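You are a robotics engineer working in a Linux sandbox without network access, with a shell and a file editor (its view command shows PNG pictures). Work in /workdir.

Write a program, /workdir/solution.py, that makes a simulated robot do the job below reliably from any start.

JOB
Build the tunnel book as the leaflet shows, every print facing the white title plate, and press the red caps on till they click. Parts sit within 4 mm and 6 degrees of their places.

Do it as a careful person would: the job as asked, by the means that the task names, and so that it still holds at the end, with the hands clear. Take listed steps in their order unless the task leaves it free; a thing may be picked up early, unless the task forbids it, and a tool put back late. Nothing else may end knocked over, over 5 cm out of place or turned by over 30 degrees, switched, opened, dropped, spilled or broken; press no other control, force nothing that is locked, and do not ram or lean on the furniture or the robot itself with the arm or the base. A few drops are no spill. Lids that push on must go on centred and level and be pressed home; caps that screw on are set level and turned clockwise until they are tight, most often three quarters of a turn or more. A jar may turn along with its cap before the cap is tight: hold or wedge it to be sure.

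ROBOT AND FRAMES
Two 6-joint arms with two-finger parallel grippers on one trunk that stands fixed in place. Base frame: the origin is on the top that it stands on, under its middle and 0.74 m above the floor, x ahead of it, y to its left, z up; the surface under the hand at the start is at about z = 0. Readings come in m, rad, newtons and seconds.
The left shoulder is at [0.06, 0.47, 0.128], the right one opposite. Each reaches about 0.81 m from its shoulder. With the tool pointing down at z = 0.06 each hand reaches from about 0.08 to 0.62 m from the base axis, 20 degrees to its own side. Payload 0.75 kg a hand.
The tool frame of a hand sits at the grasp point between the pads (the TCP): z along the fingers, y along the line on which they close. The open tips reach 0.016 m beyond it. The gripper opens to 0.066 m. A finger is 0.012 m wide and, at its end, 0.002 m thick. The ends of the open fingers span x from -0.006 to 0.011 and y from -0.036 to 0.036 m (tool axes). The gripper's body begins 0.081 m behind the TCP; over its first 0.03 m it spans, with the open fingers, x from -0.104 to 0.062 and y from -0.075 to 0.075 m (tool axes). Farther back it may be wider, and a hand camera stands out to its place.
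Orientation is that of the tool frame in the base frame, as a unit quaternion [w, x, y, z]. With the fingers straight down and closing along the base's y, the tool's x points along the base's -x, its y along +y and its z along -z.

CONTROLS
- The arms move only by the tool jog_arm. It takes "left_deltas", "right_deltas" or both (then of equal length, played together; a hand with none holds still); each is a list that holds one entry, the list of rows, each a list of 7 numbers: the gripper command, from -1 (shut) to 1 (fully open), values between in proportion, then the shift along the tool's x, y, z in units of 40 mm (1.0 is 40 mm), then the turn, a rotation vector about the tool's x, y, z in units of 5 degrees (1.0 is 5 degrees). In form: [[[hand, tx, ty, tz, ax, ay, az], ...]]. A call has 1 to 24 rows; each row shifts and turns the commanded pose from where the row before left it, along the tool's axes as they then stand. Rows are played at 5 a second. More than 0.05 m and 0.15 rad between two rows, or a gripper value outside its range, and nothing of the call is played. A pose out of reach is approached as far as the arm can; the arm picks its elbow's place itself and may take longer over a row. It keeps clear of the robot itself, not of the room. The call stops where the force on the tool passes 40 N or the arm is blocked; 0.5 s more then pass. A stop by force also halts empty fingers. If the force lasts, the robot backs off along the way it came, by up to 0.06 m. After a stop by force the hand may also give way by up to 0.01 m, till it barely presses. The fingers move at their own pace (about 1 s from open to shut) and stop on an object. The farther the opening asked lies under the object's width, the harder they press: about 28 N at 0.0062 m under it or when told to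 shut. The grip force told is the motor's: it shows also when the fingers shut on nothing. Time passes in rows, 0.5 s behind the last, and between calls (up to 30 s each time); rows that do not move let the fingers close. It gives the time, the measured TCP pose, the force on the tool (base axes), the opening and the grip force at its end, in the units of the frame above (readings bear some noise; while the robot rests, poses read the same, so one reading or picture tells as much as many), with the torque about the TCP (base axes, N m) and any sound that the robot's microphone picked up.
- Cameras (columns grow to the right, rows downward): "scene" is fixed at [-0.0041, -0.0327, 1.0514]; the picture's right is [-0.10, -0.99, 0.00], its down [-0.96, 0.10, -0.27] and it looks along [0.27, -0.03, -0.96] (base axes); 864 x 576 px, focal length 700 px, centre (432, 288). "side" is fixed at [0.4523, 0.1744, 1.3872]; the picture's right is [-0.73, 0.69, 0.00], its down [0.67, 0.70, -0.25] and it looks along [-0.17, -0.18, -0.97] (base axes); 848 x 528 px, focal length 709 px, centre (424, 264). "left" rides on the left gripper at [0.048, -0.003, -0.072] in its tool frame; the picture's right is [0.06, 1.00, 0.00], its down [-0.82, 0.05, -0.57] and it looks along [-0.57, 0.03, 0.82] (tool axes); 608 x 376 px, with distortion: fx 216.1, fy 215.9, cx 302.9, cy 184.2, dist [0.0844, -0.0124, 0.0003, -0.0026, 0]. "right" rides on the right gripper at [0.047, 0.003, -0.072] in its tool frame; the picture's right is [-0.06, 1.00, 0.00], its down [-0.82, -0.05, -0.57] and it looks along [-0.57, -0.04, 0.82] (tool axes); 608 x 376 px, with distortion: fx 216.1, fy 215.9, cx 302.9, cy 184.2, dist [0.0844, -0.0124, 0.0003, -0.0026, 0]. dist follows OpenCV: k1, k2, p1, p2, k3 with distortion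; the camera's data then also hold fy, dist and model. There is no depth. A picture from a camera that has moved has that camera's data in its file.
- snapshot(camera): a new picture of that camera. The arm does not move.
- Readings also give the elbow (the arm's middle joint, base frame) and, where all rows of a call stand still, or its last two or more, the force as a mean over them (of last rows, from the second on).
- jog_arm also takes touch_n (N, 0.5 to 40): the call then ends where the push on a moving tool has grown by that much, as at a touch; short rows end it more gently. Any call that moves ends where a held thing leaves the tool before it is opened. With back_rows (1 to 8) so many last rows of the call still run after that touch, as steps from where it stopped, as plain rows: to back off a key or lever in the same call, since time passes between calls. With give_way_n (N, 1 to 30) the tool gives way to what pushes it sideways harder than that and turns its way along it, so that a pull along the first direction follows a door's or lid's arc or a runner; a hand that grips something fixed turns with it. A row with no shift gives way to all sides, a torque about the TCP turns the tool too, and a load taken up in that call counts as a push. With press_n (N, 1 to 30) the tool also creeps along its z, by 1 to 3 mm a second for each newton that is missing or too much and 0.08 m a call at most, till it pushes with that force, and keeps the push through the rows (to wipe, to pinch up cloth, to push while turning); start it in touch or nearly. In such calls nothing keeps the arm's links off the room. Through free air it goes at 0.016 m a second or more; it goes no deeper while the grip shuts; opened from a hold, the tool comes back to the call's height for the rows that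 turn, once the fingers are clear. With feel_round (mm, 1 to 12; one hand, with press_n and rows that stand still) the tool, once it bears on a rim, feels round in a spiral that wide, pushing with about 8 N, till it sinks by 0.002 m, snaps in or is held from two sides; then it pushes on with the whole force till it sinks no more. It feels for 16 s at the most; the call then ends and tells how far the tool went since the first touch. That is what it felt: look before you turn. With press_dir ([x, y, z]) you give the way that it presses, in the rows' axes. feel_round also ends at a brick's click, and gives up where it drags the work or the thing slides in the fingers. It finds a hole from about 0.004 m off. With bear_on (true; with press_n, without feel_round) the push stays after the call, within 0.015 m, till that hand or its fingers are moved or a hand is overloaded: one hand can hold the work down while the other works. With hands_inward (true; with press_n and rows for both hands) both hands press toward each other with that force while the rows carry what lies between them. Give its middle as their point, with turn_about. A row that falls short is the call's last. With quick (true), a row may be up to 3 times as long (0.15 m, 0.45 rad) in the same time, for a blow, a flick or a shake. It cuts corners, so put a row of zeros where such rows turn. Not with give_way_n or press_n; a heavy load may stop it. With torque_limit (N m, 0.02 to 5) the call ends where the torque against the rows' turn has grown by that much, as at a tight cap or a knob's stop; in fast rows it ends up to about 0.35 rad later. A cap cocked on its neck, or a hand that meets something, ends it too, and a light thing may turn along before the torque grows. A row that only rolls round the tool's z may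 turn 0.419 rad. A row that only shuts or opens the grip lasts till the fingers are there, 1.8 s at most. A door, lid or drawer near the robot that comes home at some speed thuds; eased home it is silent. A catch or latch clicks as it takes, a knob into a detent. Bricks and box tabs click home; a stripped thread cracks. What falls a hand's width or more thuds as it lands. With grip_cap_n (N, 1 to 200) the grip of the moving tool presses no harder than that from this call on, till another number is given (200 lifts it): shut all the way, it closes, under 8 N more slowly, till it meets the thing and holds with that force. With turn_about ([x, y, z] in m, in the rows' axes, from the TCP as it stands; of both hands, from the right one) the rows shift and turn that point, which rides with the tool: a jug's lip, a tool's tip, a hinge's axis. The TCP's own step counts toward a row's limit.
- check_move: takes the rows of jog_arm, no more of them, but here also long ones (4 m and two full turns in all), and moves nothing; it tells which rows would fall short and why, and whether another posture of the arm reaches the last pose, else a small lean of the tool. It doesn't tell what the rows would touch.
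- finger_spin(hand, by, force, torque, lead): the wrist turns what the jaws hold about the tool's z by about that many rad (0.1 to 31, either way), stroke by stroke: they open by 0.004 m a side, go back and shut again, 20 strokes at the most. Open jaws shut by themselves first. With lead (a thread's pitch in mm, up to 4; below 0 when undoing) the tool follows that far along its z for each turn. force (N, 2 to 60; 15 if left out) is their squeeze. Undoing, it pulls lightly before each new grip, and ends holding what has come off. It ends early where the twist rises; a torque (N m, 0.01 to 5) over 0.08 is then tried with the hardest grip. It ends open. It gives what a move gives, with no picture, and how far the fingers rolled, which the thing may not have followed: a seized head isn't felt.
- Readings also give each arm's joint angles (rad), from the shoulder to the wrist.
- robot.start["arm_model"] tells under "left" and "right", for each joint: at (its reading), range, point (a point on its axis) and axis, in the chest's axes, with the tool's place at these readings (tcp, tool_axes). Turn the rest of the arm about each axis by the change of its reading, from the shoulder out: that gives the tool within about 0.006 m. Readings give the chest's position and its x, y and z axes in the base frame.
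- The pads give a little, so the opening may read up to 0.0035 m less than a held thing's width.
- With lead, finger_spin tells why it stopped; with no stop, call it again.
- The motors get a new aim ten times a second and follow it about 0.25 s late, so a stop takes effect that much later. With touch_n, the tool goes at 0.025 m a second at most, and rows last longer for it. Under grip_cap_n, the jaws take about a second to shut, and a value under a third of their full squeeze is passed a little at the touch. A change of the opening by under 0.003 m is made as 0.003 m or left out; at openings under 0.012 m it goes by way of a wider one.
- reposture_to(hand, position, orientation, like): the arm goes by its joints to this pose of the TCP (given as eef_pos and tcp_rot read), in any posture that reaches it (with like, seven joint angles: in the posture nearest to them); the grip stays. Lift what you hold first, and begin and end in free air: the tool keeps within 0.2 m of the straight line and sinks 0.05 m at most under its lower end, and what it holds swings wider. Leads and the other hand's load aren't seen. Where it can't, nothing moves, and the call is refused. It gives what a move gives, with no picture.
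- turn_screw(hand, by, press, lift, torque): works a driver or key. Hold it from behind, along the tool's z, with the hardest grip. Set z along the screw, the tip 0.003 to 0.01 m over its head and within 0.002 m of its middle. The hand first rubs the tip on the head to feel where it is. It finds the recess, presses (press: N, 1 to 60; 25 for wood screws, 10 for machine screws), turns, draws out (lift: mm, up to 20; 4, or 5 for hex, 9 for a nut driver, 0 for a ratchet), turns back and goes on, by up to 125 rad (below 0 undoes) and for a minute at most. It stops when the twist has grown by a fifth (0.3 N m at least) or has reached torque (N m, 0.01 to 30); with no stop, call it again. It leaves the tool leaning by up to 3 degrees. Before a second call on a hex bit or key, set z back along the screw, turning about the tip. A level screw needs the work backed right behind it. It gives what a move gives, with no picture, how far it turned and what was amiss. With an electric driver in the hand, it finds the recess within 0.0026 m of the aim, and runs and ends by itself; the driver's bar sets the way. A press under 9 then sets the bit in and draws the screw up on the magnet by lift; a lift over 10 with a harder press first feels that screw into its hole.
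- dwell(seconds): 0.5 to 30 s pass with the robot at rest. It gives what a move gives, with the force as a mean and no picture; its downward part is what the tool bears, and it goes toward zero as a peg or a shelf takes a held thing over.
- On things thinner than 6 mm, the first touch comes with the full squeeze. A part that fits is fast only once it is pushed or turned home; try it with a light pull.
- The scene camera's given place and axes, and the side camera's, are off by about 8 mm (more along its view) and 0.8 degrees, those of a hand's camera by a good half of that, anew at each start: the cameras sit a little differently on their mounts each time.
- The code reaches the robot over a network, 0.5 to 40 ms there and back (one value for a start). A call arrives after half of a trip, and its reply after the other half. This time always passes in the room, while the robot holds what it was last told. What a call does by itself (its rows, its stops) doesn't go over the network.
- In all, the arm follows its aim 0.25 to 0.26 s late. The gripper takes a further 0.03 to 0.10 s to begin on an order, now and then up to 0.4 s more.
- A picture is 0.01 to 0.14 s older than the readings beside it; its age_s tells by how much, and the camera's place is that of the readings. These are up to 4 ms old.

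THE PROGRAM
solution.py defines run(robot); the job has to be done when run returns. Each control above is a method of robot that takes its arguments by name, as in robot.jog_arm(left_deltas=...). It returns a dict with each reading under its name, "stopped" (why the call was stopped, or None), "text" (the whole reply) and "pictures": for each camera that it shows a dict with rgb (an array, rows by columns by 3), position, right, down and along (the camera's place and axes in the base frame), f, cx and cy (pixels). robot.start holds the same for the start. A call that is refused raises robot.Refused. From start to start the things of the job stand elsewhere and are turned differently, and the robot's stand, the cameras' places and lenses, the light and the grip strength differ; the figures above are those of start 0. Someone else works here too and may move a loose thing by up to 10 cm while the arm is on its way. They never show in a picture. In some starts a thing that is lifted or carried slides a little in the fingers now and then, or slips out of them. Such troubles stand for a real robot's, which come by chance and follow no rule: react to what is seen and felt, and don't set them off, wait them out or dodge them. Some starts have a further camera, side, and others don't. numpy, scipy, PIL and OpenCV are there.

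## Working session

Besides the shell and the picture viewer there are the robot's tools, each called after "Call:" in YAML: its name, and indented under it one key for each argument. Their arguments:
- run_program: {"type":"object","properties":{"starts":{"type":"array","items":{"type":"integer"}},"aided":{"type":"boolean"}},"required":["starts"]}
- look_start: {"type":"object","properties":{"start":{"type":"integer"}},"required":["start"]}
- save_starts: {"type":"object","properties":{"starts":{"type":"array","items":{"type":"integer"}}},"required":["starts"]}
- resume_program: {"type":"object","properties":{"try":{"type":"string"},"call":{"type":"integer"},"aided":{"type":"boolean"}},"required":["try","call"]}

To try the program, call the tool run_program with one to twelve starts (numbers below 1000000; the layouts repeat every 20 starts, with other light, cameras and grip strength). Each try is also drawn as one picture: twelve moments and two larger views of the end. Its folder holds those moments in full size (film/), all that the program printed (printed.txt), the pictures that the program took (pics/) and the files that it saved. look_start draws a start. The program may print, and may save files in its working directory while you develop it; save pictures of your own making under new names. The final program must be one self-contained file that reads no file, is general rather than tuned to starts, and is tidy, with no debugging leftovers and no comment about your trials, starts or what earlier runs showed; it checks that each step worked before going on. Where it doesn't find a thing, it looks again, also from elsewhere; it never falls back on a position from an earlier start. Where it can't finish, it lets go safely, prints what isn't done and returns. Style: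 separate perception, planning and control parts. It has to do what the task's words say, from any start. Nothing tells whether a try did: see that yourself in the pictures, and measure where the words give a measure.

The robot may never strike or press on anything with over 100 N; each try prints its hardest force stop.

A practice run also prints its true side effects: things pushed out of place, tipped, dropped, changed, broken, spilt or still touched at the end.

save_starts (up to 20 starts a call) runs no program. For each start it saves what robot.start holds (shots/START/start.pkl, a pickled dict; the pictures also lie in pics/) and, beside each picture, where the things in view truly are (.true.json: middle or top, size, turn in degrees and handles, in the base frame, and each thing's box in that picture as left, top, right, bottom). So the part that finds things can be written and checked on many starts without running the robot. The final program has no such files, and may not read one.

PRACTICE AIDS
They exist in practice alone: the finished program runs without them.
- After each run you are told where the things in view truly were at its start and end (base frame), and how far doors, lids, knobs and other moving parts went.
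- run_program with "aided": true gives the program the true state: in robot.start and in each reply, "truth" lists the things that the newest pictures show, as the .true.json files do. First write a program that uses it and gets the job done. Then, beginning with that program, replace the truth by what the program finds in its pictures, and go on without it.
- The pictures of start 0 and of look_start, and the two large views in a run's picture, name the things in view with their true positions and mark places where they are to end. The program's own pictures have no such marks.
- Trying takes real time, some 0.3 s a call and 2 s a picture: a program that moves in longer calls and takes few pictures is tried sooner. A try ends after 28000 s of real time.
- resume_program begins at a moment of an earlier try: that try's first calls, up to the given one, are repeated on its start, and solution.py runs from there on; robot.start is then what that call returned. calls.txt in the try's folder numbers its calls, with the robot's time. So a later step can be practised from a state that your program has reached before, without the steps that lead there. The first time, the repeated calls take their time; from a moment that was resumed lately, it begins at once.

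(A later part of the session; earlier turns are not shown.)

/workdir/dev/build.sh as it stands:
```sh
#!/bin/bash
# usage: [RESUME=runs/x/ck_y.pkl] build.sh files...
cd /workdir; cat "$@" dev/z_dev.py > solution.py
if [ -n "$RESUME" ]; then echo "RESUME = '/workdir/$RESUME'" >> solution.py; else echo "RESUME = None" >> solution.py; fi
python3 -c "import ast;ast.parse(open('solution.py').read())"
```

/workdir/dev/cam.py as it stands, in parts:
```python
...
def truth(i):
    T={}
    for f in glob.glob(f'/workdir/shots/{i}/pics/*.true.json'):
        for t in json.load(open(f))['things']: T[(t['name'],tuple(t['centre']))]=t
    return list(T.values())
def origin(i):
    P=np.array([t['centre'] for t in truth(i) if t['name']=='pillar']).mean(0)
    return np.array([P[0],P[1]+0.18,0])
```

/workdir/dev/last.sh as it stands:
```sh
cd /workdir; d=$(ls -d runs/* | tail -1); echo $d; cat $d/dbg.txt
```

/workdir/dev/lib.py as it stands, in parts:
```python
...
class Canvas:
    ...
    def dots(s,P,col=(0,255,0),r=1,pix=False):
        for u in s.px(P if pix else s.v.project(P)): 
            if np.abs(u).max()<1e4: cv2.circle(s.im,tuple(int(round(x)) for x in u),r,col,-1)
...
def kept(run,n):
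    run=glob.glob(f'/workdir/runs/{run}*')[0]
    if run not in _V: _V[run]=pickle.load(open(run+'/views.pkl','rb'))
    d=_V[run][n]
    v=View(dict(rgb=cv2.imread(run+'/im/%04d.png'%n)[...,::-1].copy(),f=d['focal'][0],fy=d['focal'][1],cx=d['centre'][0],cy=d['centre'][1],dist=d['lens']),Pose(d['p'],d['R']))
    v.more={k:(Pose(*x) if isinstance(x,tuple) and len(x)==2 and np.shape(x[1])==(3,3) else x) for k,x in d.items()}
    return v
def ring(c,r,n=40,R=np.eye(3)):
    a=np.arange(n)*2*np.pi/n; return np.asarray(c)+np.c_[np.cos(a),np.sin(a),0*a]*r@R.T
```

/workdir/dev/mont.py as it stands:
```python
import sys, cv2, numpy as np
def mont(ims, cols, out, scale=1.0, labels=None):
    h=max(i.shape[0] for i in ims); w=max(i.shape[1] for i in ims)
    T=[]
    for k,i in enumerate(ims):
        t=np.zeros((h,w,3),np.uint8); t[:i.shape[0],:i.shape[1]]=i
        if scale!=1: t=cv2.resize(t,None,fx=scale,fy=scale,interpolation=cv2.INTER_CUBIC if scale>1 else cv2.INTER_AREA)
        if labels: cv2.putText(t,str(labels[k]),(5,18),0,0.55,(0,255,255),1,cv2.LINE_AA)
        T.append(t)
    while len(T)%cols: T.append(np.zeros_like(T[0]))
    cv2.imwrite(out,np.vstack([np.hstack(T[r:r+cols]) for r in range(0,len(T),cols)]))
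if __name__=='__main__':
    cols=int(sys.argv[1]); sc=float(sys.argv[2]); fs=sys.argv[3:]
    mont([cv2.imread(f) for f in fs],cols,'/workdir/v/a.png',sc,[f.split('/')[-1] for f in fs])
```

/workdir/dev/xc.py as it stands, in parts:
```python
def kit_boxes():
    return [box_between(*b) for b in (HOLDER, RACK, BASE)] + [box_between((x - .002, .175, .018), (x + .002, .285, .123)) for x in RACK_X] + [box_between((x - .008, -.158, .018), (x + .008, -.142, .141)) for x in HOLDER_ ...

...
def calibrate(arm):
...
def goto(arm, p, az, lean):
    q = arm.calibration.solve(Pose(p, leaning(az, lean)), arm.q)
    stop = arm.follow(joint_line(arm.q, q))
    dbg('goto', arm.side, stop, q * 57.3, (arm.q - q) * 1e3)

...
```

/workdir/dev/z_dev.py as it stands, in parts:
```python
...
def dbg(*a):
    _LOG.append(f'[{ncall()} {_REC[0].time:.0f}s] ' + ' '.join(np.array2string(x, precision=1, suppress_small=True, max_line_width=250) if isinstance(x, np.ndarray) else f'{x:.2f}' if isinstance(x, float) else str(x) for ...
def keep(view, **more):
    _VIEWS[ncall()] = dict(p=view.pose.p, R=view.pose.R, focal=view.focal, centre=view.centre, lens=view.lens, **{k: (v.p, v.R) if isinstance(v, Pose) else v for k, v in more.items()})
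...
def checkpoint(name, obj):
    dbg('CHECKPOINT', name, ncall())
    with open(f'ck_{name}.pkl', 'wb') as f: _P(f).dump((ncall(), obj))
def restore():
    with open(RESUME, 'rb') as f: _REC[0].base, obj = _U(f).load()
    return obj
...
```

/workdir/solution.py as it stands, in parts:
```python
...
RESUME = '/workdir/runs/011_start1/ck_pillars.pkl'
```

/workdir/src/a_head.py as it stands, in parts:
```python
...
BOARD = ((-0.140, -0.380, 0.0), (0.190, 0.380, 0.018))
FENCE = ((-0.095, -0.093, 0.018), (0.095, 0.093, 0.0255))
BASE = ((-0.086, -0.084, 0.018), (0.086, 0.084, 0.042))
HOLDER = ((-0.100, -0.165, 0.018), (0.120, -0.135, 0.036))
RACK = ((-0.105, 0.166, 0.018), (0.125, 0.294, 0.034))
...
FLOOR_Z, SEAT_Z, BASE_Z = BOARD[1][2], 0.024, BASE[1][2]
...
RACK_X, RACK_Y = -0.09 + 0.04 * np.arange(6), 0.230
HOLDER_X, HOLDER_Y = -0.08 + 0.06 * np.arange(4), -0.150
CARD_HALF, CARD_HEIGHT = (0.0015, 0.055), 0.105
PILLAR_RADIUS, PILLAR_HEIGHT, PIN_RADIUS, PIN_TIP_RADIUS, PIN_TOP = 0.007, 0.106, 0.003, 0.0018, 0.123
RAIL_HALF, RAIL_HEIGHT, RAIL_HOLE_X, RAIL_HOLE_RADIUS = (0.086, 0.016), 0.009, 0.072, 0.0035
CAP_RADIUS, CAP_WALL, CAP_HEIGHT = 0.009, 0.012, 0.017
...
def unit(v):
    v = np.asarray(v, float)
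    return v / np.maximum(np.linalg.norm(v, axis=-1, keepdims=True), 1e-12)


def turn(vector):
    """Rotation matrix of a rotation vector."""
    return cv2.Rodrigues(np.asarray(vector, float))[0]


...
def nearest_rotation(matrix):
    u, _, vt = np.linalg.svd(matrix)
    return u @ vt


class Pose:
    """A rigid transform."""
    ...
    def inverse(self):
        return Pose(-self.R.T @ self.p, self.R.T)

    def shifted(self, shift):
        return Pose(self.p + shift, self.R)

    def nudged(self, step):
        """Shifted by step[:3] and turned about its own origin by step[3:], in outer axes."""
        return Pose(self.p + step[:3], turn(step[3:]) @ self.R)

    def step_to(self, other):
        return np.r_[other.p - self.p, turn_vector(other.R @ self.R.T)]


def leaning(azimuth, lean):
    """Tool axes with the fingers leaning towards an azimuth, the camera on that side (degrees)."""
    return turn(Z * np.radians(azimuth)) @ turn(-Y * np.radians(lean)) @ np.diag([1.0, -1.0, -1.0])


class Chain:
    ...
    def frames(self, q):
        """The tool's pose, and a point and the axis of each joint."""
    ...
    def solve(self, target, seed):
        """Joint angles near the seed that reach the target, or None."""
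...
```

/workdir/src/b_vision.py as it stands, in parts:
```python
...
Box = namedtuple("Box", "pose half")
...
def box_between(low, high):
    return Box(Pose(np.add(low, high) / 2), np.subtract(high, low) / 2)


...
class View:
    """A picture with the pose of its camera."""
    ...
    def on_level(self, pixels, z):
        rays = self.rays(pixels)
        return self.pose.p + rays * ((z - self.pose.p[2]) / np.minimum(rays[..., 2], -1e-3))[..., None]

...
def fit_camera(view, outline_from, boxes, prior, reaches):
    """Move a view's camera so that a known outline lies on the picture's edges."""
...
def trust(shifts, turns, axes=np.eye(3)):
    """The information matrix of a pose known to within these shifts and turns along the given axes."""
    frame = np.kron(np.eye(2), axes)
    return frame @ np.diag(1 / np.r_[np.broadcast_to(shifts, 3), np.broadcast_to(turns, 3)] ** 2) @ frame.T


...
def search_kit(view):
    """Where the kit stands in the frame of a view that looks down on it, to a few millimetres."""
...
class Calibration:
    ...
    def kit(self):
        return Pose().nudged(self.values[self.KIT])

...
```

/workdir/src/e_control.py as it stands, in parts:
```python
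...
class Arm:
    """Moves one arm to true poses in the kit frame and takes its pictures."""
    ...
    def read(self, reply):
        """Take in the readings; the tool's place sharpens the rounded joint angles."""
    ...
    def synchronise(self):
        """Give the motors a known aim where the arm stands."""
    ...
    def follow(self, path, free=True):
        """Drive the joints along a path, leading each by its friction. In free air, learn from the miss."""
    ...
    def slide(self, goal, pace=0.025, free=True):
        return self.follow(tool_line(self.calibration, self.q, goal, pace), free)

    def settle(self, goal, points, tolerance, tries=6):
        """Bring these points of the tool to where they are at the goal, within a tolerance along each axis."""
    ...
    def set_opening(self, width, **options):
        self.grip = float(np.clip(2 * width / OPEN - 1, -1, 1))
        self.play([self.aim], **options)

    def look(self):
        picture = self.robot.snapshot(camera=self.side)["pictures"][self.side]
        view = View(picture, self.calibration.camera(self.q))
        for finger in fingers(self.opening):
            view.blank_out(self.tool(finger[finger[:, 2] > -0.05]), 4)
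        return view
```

```bash
cd /workdir; cat > src/d_plan.py <<'E'


# ======================================================================================
# Planning: the hand's shape, what stands in its way, and paths between poses
# ======================================================================================

OPEN, TIP = 0.066, 0.016
HAND_BLOCKS = [((-0.030, -0.075, -0.105), (0.030, 0.075, -0.075)), ((-0.030, -0.030, -0.230), (0.030, 0.030, -0.105)),
               ((0.030, -0.014, -0.095), (0.062, 0.014, -0.062)), ((-0.108, -0.024, -0.137), (-0.030, 0.024, -0.096))]
FINGER_SECTIONS = [(TIP, 0.006, 0.002), (-0.05, 0.028, 0.020), (-0.075, 0.020, 0.025)]
LINK_RADIUS = 0.035
TABLE = ((-1.0, -1.0, -0.1), (1.0, 1.0, 0.0))
LEAFLET = ((0.197, -0.25, 0.0), (0.40, 0.25, 0.30))
POLE = ((-0.07, -0.06, 0.0), (0.045, 0.06, 1.1))


def lattice(low, high, spacing):
    """Points on the faces of a block."""
    axes = [np.linspace(a, b, int(np.ceil((b - a) / spacing)) + 1) for a, b in zip(low, high)]
    points = np.stack(np.meshgrid(*axes, indexing="ij"), -1).reshape(-1, 3)
    return points[((points == low) | (points == high)).any(1)]


def finger_points():
    """Points on the finger of the +y side, when shut."""
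    depths, widths, thicknesses = np.array(FINGER_SECTIONS[::-1]).T
    return np.array([(x * np.interp(z, depths, widths), y * np.interp(z, depths, thicknesses), z)
                     for z in np.arange(TIP, depths[0], -0.006) for x in (-1, -0.5, 0, 0.5, 1) for y in (0, 1)])


FINGER, HAND = finger_points(), np.concatenate([lattice(*block, 0.013) for block in HAND_BLOCKS])


def fingers(opening):
    return [(FINGER + Y * opening / 2) * (1, side, 1) for side in (-1, 1)]


def hand_points(opening):
    return np.concatenate(fingers(opening) + [HAND])


def moved(pose, box):
    return Box(pose @ box.pose, box.half)


def link_boxes(calibration, q):
    """The upper arm and the forearm."""
    joints = calibration.kit().inverse()(calibration.chain.frames(q)[1][[1, 2, 4]])
    boxes = []
    for a, b in zip(joints, joints[1:]):
        along = unit(b - a)
        across = unit(np.cross(Z, along))
        half = np.array([np.linalg.norm(b - a) / 2, 0, 0]) + LINK_RADIUS
        boxes.append(Box(Pose((a + b) / 2, np.c_[along, across, np.cross(along, across)]), half))
    return boxes


def arm_boxes(calibration, q):
    blocks = HAND_BLOCKS + [((-0.028, -0.055, -0.075), (0.028, 0.055, TIP))]
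    return link_boxes(calibration, q) + [moved(calibration.tool(q), box_between(*block)) for block in blocks]


def gap(points, boxes, limit=0.05):
    """The least distance from any of the points to any of the boxes, up to a limit."""
    least = limit
    for pose, half in boxes:
        beyond = np.abs((points - pose.p) @ pose.R) - half
        farthest = np.maximum(np.maximum(beyond[:, 0], beyond[:, 1]), beyond[:, 2])
        near = farthest < least
        if near.any():
            least = min(least, (np.linalg.norm(np.maximum(beyond[near], 0), axis=1) + np.minimum(farthest[near], 0)).min())
    return least


def joint_line(q0, q1, pace=0.08):
    count = int(np.abs((q1 - q0) / (1, 1, 1, 1.6, 1.6, 1.6)).max() / pace) + 1
    return [q0 + (q1 - q0) * k / count for k in range(1, count + 1)]


def tool_line(calibration, q, goal, pace=0.025):
    """Joint angles along a straight move of the tool, or None."""
    start = calibration.tool(q)
    step = start.step_to(goal)
    count = int(max(np.linalg.norm(step[:3]), 0.25 * np.linalg.norm(step[3:])) / pace) + 1
    path = []
    for k in range(1, count + 1):
        before, q = q, calibration.solve(start.nudged(step * k / count), q)
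        if q is None or np.abs(q - before).max() > 1:
            return None
        path.append(q)
    return path


class Room:
    """The free room of one arm with what it carries, among a set of obstacles."""

    LINK = lattice((-1, -1, -1), (1, 1, 1), 0.7)

    def __init__(self, calibration, points, obstacles):
        self.calibration, self.points, self.obstacles = calibration, points, obstacles

    def clearance(self, q):
        forearm = link_boxes(self.calibration, q)[1]
        return gap(np.r_[self.calibration.tool(q)(self.points), forearm.pose(self.LINK * forearm.half)], self.obstacles)

    def raised(self, q, lift):
        """A path up by so much, drawn in towards the shoulder if the arm's reach needs it."""
        tool = self.calibration.tool(q)
        inward = unit((self.calibration.kit().inverse()(self.calibration.chain.points[0]) - tool.p) * (1, 1, 0))
        for back in (0, 0.4, 0.8):
            path = tool_line(self.calibration, q, tool.shifted(lift * (Z + back * inward))) if lift else [q]
            if path:
                return path
        return None

    def path(self, start, goal, margin=0.02):
        """The lowest way from one posture to another that keeps its distance, in up to three legs; or None."""
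        least = min(margin, 0.8 * self.clearance(start), 0.8 * self.clearance(goal))
        heights = [self.calibration.tool(q).p[2] for q in (start, goal)]
        for level in (0, 0.12, 0.18, 0.24, 0.30, 0.36):
            up, down = (self.raised(q, max(0, level - height)) for q, height in zip((start, goal), heights))
            if up is None or down is None:
                continue
            legs = [up, joint_line(up[-1], down[-1]), down[-2::-1] + [goal]]
            needed = [min(least, margin / 2), least, min(least, margin / 2)]
            if all(self.clearance(q) >= need for leg, need in zip(legs, needed) for q in leg):
                return [q for leg in legs for q in leg + leg[-1:] * (len(leg) > 1)]
        return None
E
cat > dev/xw.py <<'E'

SHAPES = {"card": ((-CARD_HALF[0], -CARD_HALF[1], 0), (*CARD_HALF, CARD_HEIGHT)),
          "pillar": ((-PILLAR_RADIUS, -PILLAR_RADIUS, 0), (PILLAR_RADIUS, PILLAR_RADIUS, PIN_TOP)),
          "rail": ((-RAIL_HALF[0], -RAIL_HALF[1], 0), (*RAIL_HALF, RAIL_HEIGHT)),
          "cap": ((-CAP_RADIUS, -CAP_RADIUS, 0), (CAP_RADIUS, CAP_RADIUS, CAP_HEIGHT))}

class Part:
    def __init__(s, kind, pose): s.kind, s.pose = kind, pose
    @property
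    def box(s): return moved(s.pose, box_between(*SHAPES[s.kind]))

class World:
    def __init__(s, L, R):
        s.arms = L, R
        s.cards = [Part('card', Pose((x, RACK_Y, FLOOR_Z))) for x in RACK_X]
        s.pillars = [Part('pillar', Pose((x, HOLDER_Y, FLOOR_Z))) for x in HOLDER_X]
        s.loose = []
        s.held = {}
    def obstacles(s, arm, without=()):
        other = s.arms[arm is s.arms[0]]
        boxes = [box_between(*b) for b in (TABLE, BOARD, FENCE, BASE, HOLDER, RACK, LEAFLET)] + [moved(arm.calibration.kit().inverse(), box_between(*POLE))]
        carried = [p for p, _ in s.held.values()]
        return boxes + arm_boxes(other.calibration, other.q) + [p.box for p in s.cards + s.pillars + s.loose if p not in without and p not in carried]
    def go(s, arm, goal):
        q = arm.calibration.solve(goal)
        assert q is not None, 'no ik'
        pts = hand_points(arm.opening)
        if arm in s.held:
            part, held = s.held[arm]; pts = np.r_[pts, held(lattice(*SHAPES[part.kind], 0.01))]
        room = Room(arm.calibration, pts, s.obstacles(arm))
        path = room.path(arm.q, q)
        dbg('go', arm.side, goal.p * 1e3, path and len(path), room.clearance(arm.q) * 1e3, room.clearance(q) * 1e3)
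        assert path, 'no path'
        stop = arm.follow(path)
        assert not stop, stop
E
cat > dev/x4.py <<'E'

def run(robot):
    L, R = restore()
    W = World(L, R)
    rail = Part('rail', Pose((0.01, -0.273, FLOOR_Z), turn(Z * np.radians(-15))))
    cap = Part('cap', Pose((-0.169, -0.252, 0)))
    W.loose = [rail, cap]
    def shot(a): v = a.look(); keep(v, tool=a.tool); return v
    W.go(R, Pose((0.0, -0.28, 0.17), leaning(90, 35))); shot(R)
    W.go(R, Pose((-0.2, -0.15, 0.17), leaning(120, 35))); shot(R)
    W.go(R, Pose((0.1, -0.08, 0.17), leaning(90, 35))); shot(R)
    for s in (-1, 1):
        W.go(R, Pose(rail.pose((s * 0.072, -0.01, 0.03)), leaning(90, 30))); shot(R)
    W.go(R, Pose(cap.pose((0, -0.01, 0.04)), leaning(120, 30))); shot(R)
    W.go(R, Pose(cap.pose((0, 0, 0.05)), leaning(120, 0))); shot(R)
    R.set_opening(0.036)
    g = Pose(cap.pose((0, 0, 0.022)), leaning(120, 0))
    R.slide(g.shifted(Z * 0.02)); R.settle(g.shifted(Z * 0.02), [(0, 0, 0)], 0.0008); shot(R)
    R.slide(g, 0.008); shot(R)
    R.set_opening(0); dbg(R.opening); shot(R)
    R.slide(g.shifted(Z * 0.05)); shot(R)
    W.go(R, Pose((-0.2, -0.06, 0.15), leaning(90, 60))); shot(R)
    for p, az, lean in (((-0.2, 0.02, 0.11), -90, 70), ((-0.2, 0.0, 0.12), -100, 70)):
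        try: W.go(L, Pose(p, leaning(az, lean))); v = L.look(); keep(v, tool=R.tool)
        except AssertionError as e: dbg(e)
    W.go(L, Pose((-0.1, 0.3, 0.22), leaning(-90, 20)))
    W.go(R, g.shifted(Z * 0.03)); R.slide(g, 0.008); R.set_opening(0.066); R.slide(g.shifted(Z * 0.05))
    g = rail.pose @ Pose((0.0, 0, TIP + 0.002), leaning(0, 0))
    W.go(R, g.shifted(Z * 0.04)); shot(R)
    R.set_opening(0.05)
    R.slide(g.shifted(Z * 0.015)); R.settle(g.shifted(Z * 0.015), [(0, 0, 0)], 0.0008)
    R.slide(g, 0.008); shot(R)
    R.set_opening(0); dbg(R.opening); shot(R)
    R.slide(g.shifted(Z * 0.05)); shot(R)
    W.held[R] = rail, g.inverse() @ rail.pose
    W.go(R, Pose((-0.19, -0.08, 0.17), leaning(90, 50))); shot(R)
    for p, az, lean in (((-0.19, 0.08, 0.11), -90, 70), ((-0.19, 0.03, 0.11), -100, 70)):
        try: W.go(L, Pose(p, leaning(az, lean))); v = L.look(); keep(v, tool=R.tool)
        except AssertionError as e: dbg(e)
E
cat > dev/b.sh <<'E'
#!/bin/bash
# usage: b.sh exp.py [checkpoint]
cd /workdir; RESUME=$2 dev/build.sh src/a_head.py src/b_vision.py src/c_parts.py src/d_plan.py src/e_control.py dev/xc.py dev/xw.py $1
E
chmod +x dev/b.sh; dev/b.sh dev/x4.py runs/010_start1/ck_cal.pkl
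```

```text
(no output)
```

Call:
resume_program:
  try: "010_start1"
  call: 44
  aided: true

```text
start 1: the program ran to its end; ended at 153 s after 56 calls; force stops 0; side effects: tunnel rail0 is still touched; picture: runs/014_start1/film.png
truly, at the start (base frame, m): black scene card middle [0.325, 0.25, 0.071], turned -90.0 degrees; green scene card middle [0.445, 0.25, 0.071], turned -90.0 degrees; teal scene card middle [0.245, 0.25, 0.071], turned -90.0 degrees; blue scene card middle [0.365, 0.25, 0.071], turned -90.0 degrees; purple scene card middle [0.285, 0.25, 0.071], turned -90.0 degrees; orange scene card middle [0.405, 0.25, 0.071], turned -90.0 degrees; pillar middle [0.255, -0.13, 0.08], turned 90.0 degrees; pillar middle [0.315, -0.13, 0.08], turned 90.0 degrees; pillar middle [0.375, -0.13, 0.08], turned 90.0 degrees; pillar middle [0.435, -0.13, 0.08], turned 90.0 degrees; top rail middle [0.345, -0.253, 0.023], turned -105.0 degrees; top rail middle [0.418, -0.335, 0.023], turned 98.0 degrees; red end cap middle [0.166, -0.232, 0.009], turned 78.0 degrees; red end cap middle [0.315, -0.192, 0.027], turned 90.0 degrees; red end cap middle [0.479, -0.182, 0.027], turned -34.0 degrees; red end cap middle [0.479, -0.038, 0.027], turned -51.0 degrees
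truly, at the end (base frame, m): black scene card middle [0.325, 0.25, 0.071], turned -90.0 degrees; green scene card middle [0.445, 0.25, 0.071], turned -90.0 degrees; teal scene card middle [0.245, 0.25, 0.071], turned -90.0 degrees; blue scene card middle [0.365, 0.25, 0.071], turned -90.0 degrees; purple scene card middle [0.285, 0.25, 0.071], turned -90.0 degrees; orange scene card middle [0.405, 0.25, 0.071], turned -90.0 degrees; pillar middle [0.255, -0.13, 0.08], turned 90.0 degrees; pillar middle [0.315, -0.13, 0.08], turned 90.0 degrees; pillar middle [0.375, -0.13, 0.08], turned 90.0 degrees; pillar middle [0.435, -0.13, 0.08], turned 90.0 degrees; top rail middle [0.146, -0.049, 0.162], turned 0.0 degrees; top rail middle [0.418, -0.335, 0.023], turned 98.0 degrees; red end cap middle [0.164, -0.233, 0.009], turned 77.0 degrees; red end cap middle [0.315, -0.192, 0.027], turned 90.0 degrees; red end cap middle [0.479, -0.182, 0.027], turned -34.0 degrees; red end cap middle [0.479, -0.038, 0.027], turned -51.0 degrees
```

```bash
cd /workdir; dev/last.sh; d=runs/014_start1; ls $d/im; python3 dev/mont.py 3 1 $(ls $d/im/*.png | head -12)
```

```text
runs/014_start1
[44 0s] go right [   0. -280.  170.] 6 50.00 50.00
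[46 63s] go right [-200. -150.  170.] 13 50.00 50.00
[48 66s] go right [100. -80. 170.] 14 50.00 22.00
[50 70s] go right [ -62.1 -264.    48. ] 19 22.41 4.14
[52 74s] go right [  77.  -301.3   48. ] 9 2.07 4.14
[54 77s] go right [-169. -262.   40.] 17 5.30 5.15
[56 81s] go right [-169. -252.   50.] 11 5.22 16.00
[64 88s] 0.02
[67 90s] go right [-200.  -60.  150.] 20 40.77 28.93
[69 95s] go left [-200.   20.  110.] 22 50.00 35.34
[72 101s] go left [-200.    0.  120.] 7 33.93 29.71
[74 103s] go left [-100.  300.  220.] 19 32.42 50.00
[75 108s] go right [-169. -252.   52.] 20 28.64 19.00
[79 118s] go right [  10. -273.   76.] 42 38.55 37.10
[89 133s] 0.03
[92 134s] go right [-190.  -80.  170.] 51 44.34 39.93
[96 146s] go left [-190.   80.  110.] 21 50.00 23.50
[98 151s] go left [-190.   30.  110.] 6 22.99 23.74
0046.png
0048.png
0050.png
0052.png
0054.png
0056.png
0058.png
0061.png
0063.png
0065.png
0067.png
0069.png
0072.png
0074.png
0082.png
0088.png
0090.png
0092.png
0096.png
0098.png
0100.png
```

View /workdir/v/a.png

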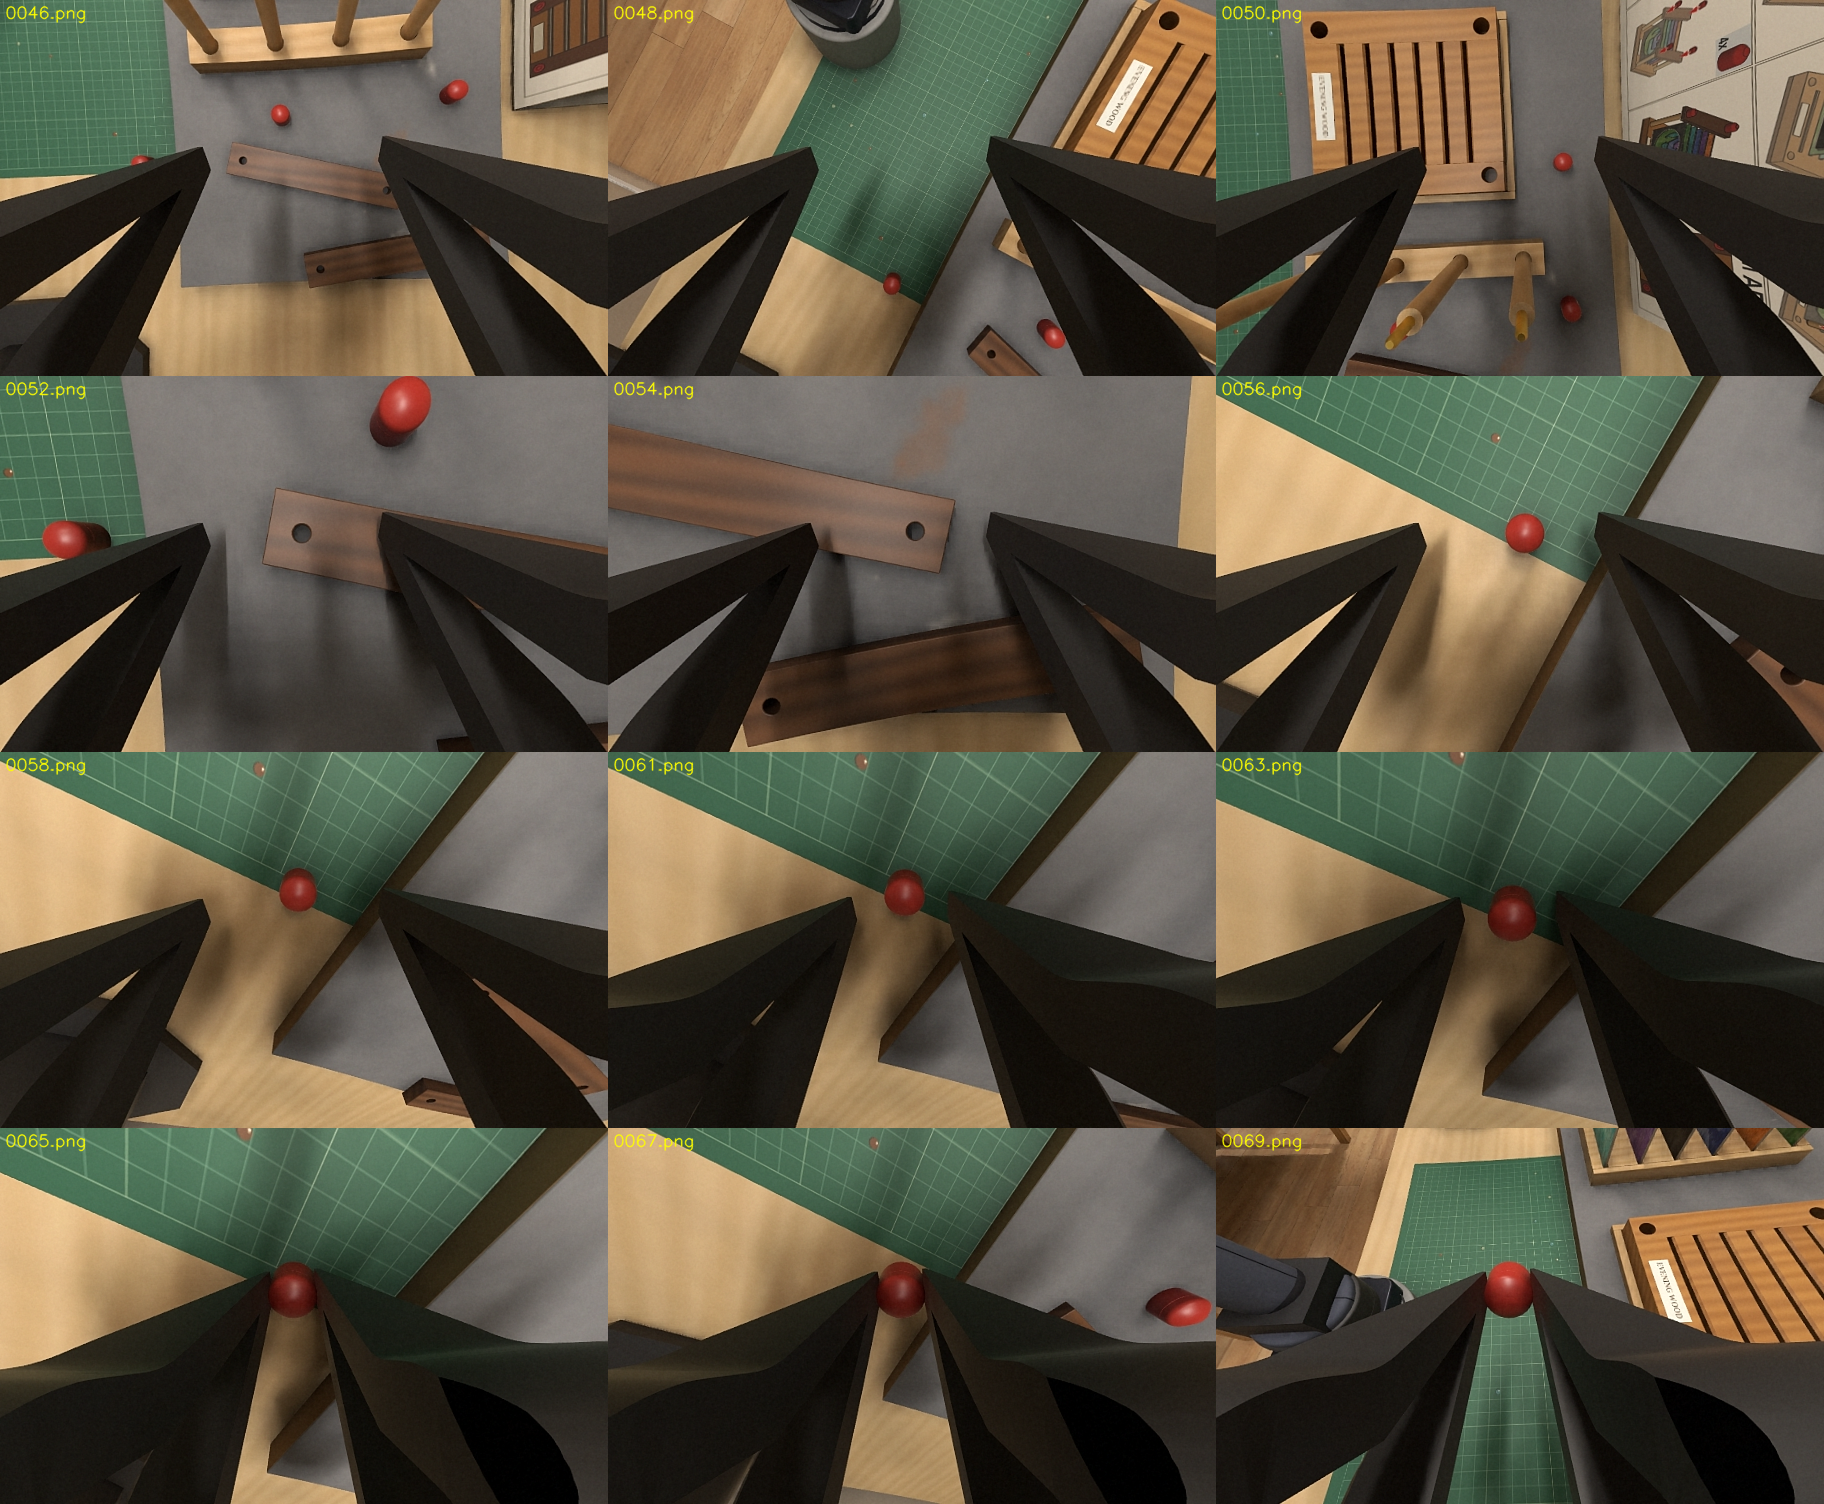

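```bash
cd /workdir; d=runs/014_start1; python3 dev/mont.py 3 1 $(ls $d/im/*.png | tail -9)
```

```text
(no output)
```

View /workdir/v/a.png

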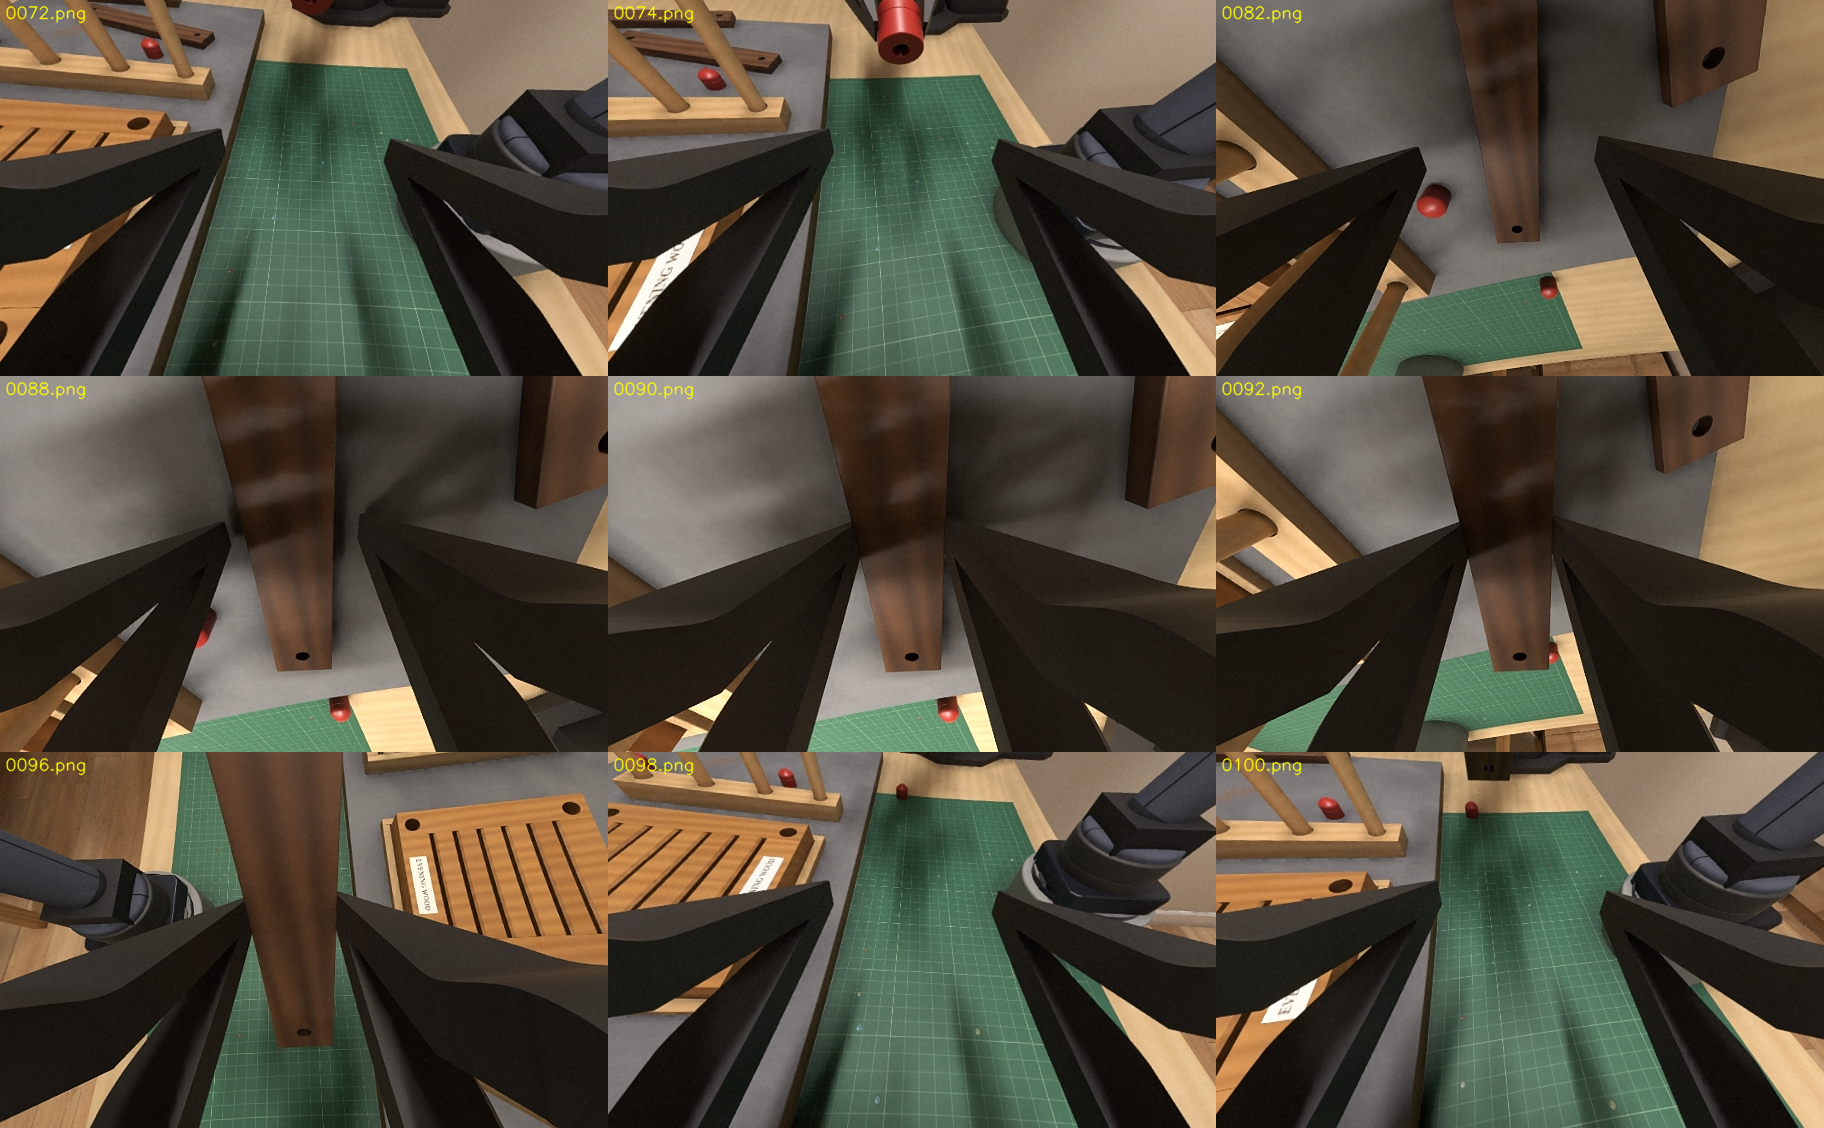

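```bash
cd /workdir; cat > /tmp/t.py <<'E'
exec(open('/workdir/dev/lib.py').read())
ims=[]
v=kept('014',74); c=Canvas(v,6,(240,0,345,80),0.7); ims.append(c.im)
v=kept('014',100); c=Canvas(v,6,(220,0,325,80),0.5); ims.append(c.im)
v=kept('014',52); c=Canvas(v,6,(250,110,355,190)); 
ctr=v.on_level(np.array([301.5,157.]),0.027); c.dots(ring(ctr,0.004),r=1); ims.append(c.im); print(ctr*1e3)
print(v.on_level(np.array([[276.,112.5],[262.5,187]]),0.027)*1e3)
c=Canvas(v,6,(345,0,450,80),0.8); ims.append(c.im)
c=Canvas(v,6,(25,125,130,205),0.8); ims.append(c.im)
v=kept('014',67); c=Canvas(v,6,(240,120,345,200),0.6); ims.append(c.im)
mont(ims,3,'/workdir/v/a.png')
E
python3 /tmp/t.py
```

```text
[ -58.39 -254.33   27.  ]
[[ -67.8  -235.76   27.  ]
 [ -75.64 -266.09   27.  ]]
```

View /workdir/v/a.png

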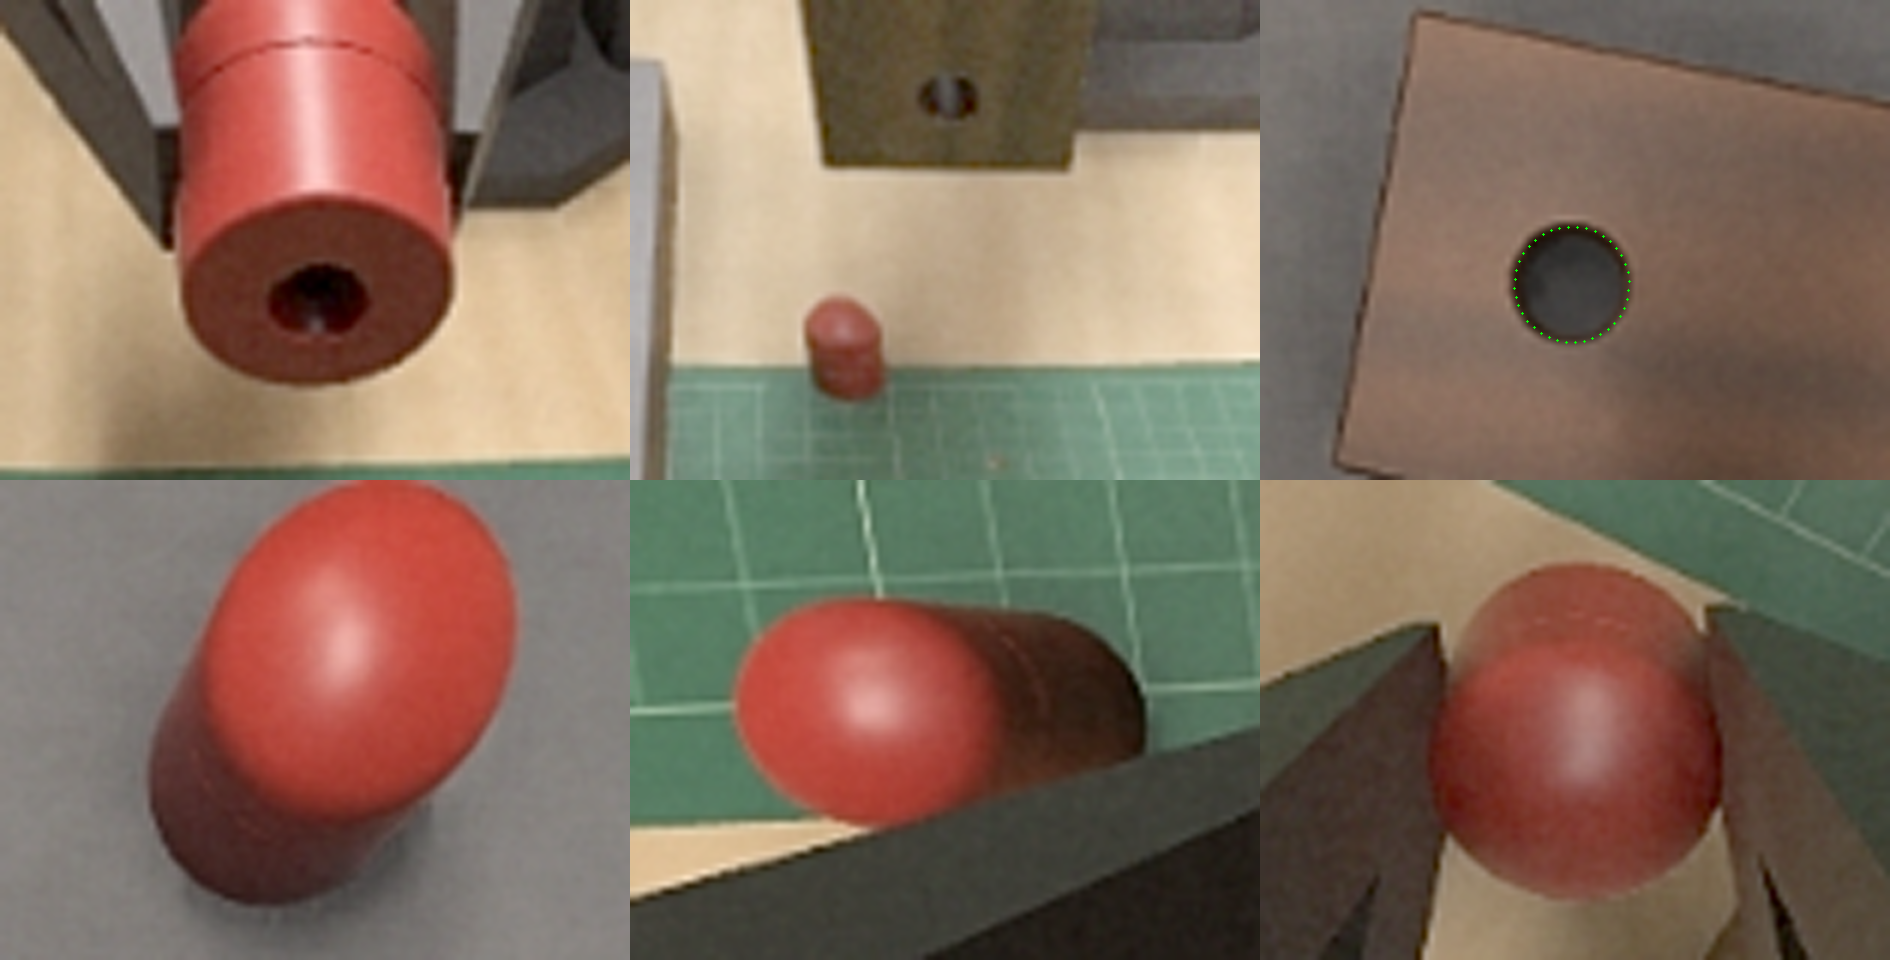

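```bash
cd /workdir; python3 - <<'E'
import sys; sys.path.insert(0,'dev')
from cam import *
for i in range(20):
    o=origin(i); T=truth(i)
    f=lambda t:'(%4d %4d %2d y%4d t%3d z%d-%d)'%(*np.round((np.array(t['centre'])-o)*1e3),t['yaw'],t['tilt'],*np.round(np.array(t['foot_top_z'])*1e3))
    g=lambda t:'(%4d %4d %2d%s)'%(*np.round((np.array(t['centre'])-o)*1e3),' t%d'%t['tilt'] if t['tilt'] else '')
    print(i,(o[:2]*1e3).round().astype(int),*[f(t) for t in T if 'rail' in t['name']],'|',*[g(t) for t in T if 'cap' in t['name']])
E
```

```text
0 [345   0] ( -10 -302 23 y -90 t  0 z18-27) (  38 -419 19 y -74 t 23 z0-38) | (-160 -273  9) (-186 -186  9) ( 161 -245 27) ( 127  -88 27)
1 [345  50] (   0 -303 23 y-105 t  0 z18-27) (  73 -385 23 y  98 t  0 z18-27) | (-179 -282  9) ( -30 -242 27) ( 134 -232 27) ( 134  -88 27)
2 [345 -50] ( -10 -302 23 y -90 t  0 z18-27) (  86 -390 23 y  92 t  0 z18-27) | (-185 -237  9) (-139 -274 27) ( 133 -163 27) ( 167 -227 27)
3 [345  50] ( -10 -302 23 y -90 t  0 z18-27) (  12 -406 23 y -65 t  0 z18-27) | (-182 -238  9) (-113 -261 27) ( 156 -217 27) ( 129   48 27)
4 [295  50] ( -10 -302 23 y -90 t  0 z18-27) (  81 -409 23 y  41 t  0 z18-27) | (-127 -270 27) (-186 -256  9) ( 110   13 27) ( 158  -29 27)
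5 [345  50] ( -10 -302 23 y -90 t  0 z18-27) (  22 -389 23 y -70 t  0 z18-27) | (-175 -262  9) (-205 -205  9) ( 141  -35 27) ( 128 -195 27)
6 [345  50] ( -10 -302 23 y -90 t  0 z18-27) (  19 -398 23 y -50 t  0 z18-27) | (-174 -190  9) (-122 -288 27) ( 120  -33 27) ( 166 -231 27)
7 [345  50] ( -10 -302 23 y -90 t  0 z18-27) ( -10 -368 23 y -90 t  0 z18-27) | (-186 -270  9) (-189 -248  9 t180) ( 136 -194 27) ( 143 -119 27)
8 [345  50] ( -10 -302 23 y -90 t  0 z18-27) ( -10 -368 23 y -90 t  0 z18-27) | ( -25 -259 27) (-168 -258  9) ( 170 -183 27) ( 151  -84 27)
9 [345  50] ( 121 -297 23 y  84 t  0 z18-27) (  82 -391 23 y-104 t  0 z18-27) | (-184 -221  9) ( -90 -286 27) ( 152 -221 27) ( 157 -136 27)
10 [295   0] (  61 -301 23 y 105 t  0 z18-27) ( -10 -368 23 y -90 t  0 z18-27) | (-118 -289 27) (-178 -235  9) ( 136  -64 27) ( 147  -14 27)
11 [345  50] ( -10 -302 23 y -90 t  0 z18-27) (  58 -399 23 y-104 t  0 z18-27) | (-160 -206  9) (-168 -248  9) (  30 -242 27) ( 149 -171 27)
12 [345  50] ( -10 -302 23 y -90 t  0 z18-27) (  58 -414 21 y 102 t 35 z0-42) | (  12 -262 27) (-189 -254  9 t90) ( 125 -173 27) ( 160 -242 27)
13 [345  50] ( -10 -302 23 y -90 t  0 z18-27) (  28 -408 23 y 121 t  0 z18-27) | (-170 -258  9) (-174 -204  9) ( 147 -136 27) (  90 -242 27)
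14 [295  50] (  92 -276 23 y -93 t  0 z18-27) (  -7 -420 20 y -43 t 13 z0-41) | ( -72 -272 27) (-192 -201  9) ( 173 -158 27) ( 120 -137 27)
15 [345 -50] ( -10 -302 23 y -90 t  0 z18-27) ( -10 -368 23 y -90 t  0 z18-27) | (-100 -254 27) (-171 -210  9) ( 164 -169 27) ( 132 -247 27)
16 [295  50] ( -10 -302 23 y -90 t  0 z18-27) ( -10 -368 23 y -90 t  0 z18-27) | (-110 -260 27) (-150 -267  9) (  30 -242 27) ( 118  -38 27)
17 [345  50] ( 123 -351 23 y 173 t  0 z18-27) ( -15 -418 21 y -40 t 13 z0-42) | (-194 -274  9 t87) (-158 -232  9) ( 164 -237 27) ( 159 -201 27)
18 [345  50] ( -10 -302 23 y -90 t  0 z18-27) (  55 -397 23 y -54 t  0 z18-27) | (-155 -205  9) (-195 -256  9 t90) ( 140 -214 27) ( 151 -144 27)
19 [345   0] (  13 -305 23 y -81 t  0 z18-27) (  72 -408 23 y -91 t  0 z18-27) | (-171 -283  9) (-172 -199  9) ( 173  -81 27) ( 147  -14 27)
```

```bash
cd /workdir; cat > dev/x5.py <<'E'

def true_things(robot, *replies):
    T = {}
    for r in replies:
        for t in r['truth']: T[t['name'], tuple(np.round(t['centre'], 3))] = t
    return list(T.values())

def run(robot):
    L, R = Arm(robot, 'left'), Arm(robot, 'right')
    for a, sg in ((L, 1), (R, -1)):
        a.synchronise()
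        a.slide(Pose((0.30, 0.50 * sg, 0.25), leaning(180, 0)))
    reply = robot.snapshot(camera='scene')
    T = true_things(robot, reply)
    pic = reply['pictures']['scene']
    v = View(pic, Pose(pic['position'], nearest_rotation(np.array([pic['right'], pic['down'], pic['along']]).T)))
    v.pose = search_kit(v).inverse() @ v.pose
    fit = fit_camera(v, fixture_outline, kit_boxes(), trust(0.015, 0.02), (6, 4, 3, 2, 1.5))
    dbg('scene', fit.agreeing, fit.tried); keep(v)
    calibrate(L); goto(L, (-0.03, 0.4, 0.22), -90, 20)
    calibrate(R); goto(R, (-0.03, -0.3, 0.22), 90, 20)
    checkpoint('cal', (L, R))
    o = np.array([t['centre'] for t in T if t['name'] == 'pillar']).mean(0) * (1, 1, 0) + (-0.01, 0.15, 0)
    W = World(L, R)
    def shot(a, **kw): v = a.look(); keep(v, tool=a.tool, **kw); return v
    W.go(L, Pose((0.0, 0.28, 0.2), leaning(-90, 35))); shot(L)
    W.go(L, Pose((-0.12, 0.23, 0.19), leaning(180, 0))); shot(L)
    W.go(L, Pose((0.14, 0.23, 0.2), leaning(0, 0))); shot(L)
    for p in ((-0.03, -0.42, 0.25), (-0.03, -0.15, 0.25)):
        W.go(R, Pose(p, leaning(90, 35))); shot(R)
    for t in T:
        c = np.array(t['centre']) - o
        if 'rail' in t['name']:
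            for az in (t['yaw'] + 0, t['yaw'] + 180):
                if np.sin(np.radians(az)) < 0: continue
                try: W.go(R, Pose(c * (1, 1, 0) + Z * 0.11 - 0.02 * np.array([np.cos(np.radians(az)), np.sin(np.radians(az)), 0]), leaning(az, 25))); shot(R, thing=t, origin=o)
                except AssertionError as e: dbg(e)
        if 'cap' in t['name']:
            for lean in (35, 0):
                for az in (90, 120, 30, 150, 0, 180, -90):
                    try: W.go(R, Pose(c + Z * 0.05, leaning(az, lean))); shot(R, thing=t, origin=o); break
                    except AssertionError as e: dbg(e)
E
dev/b.sh dev/x5.py
```

```text
(no output)
```

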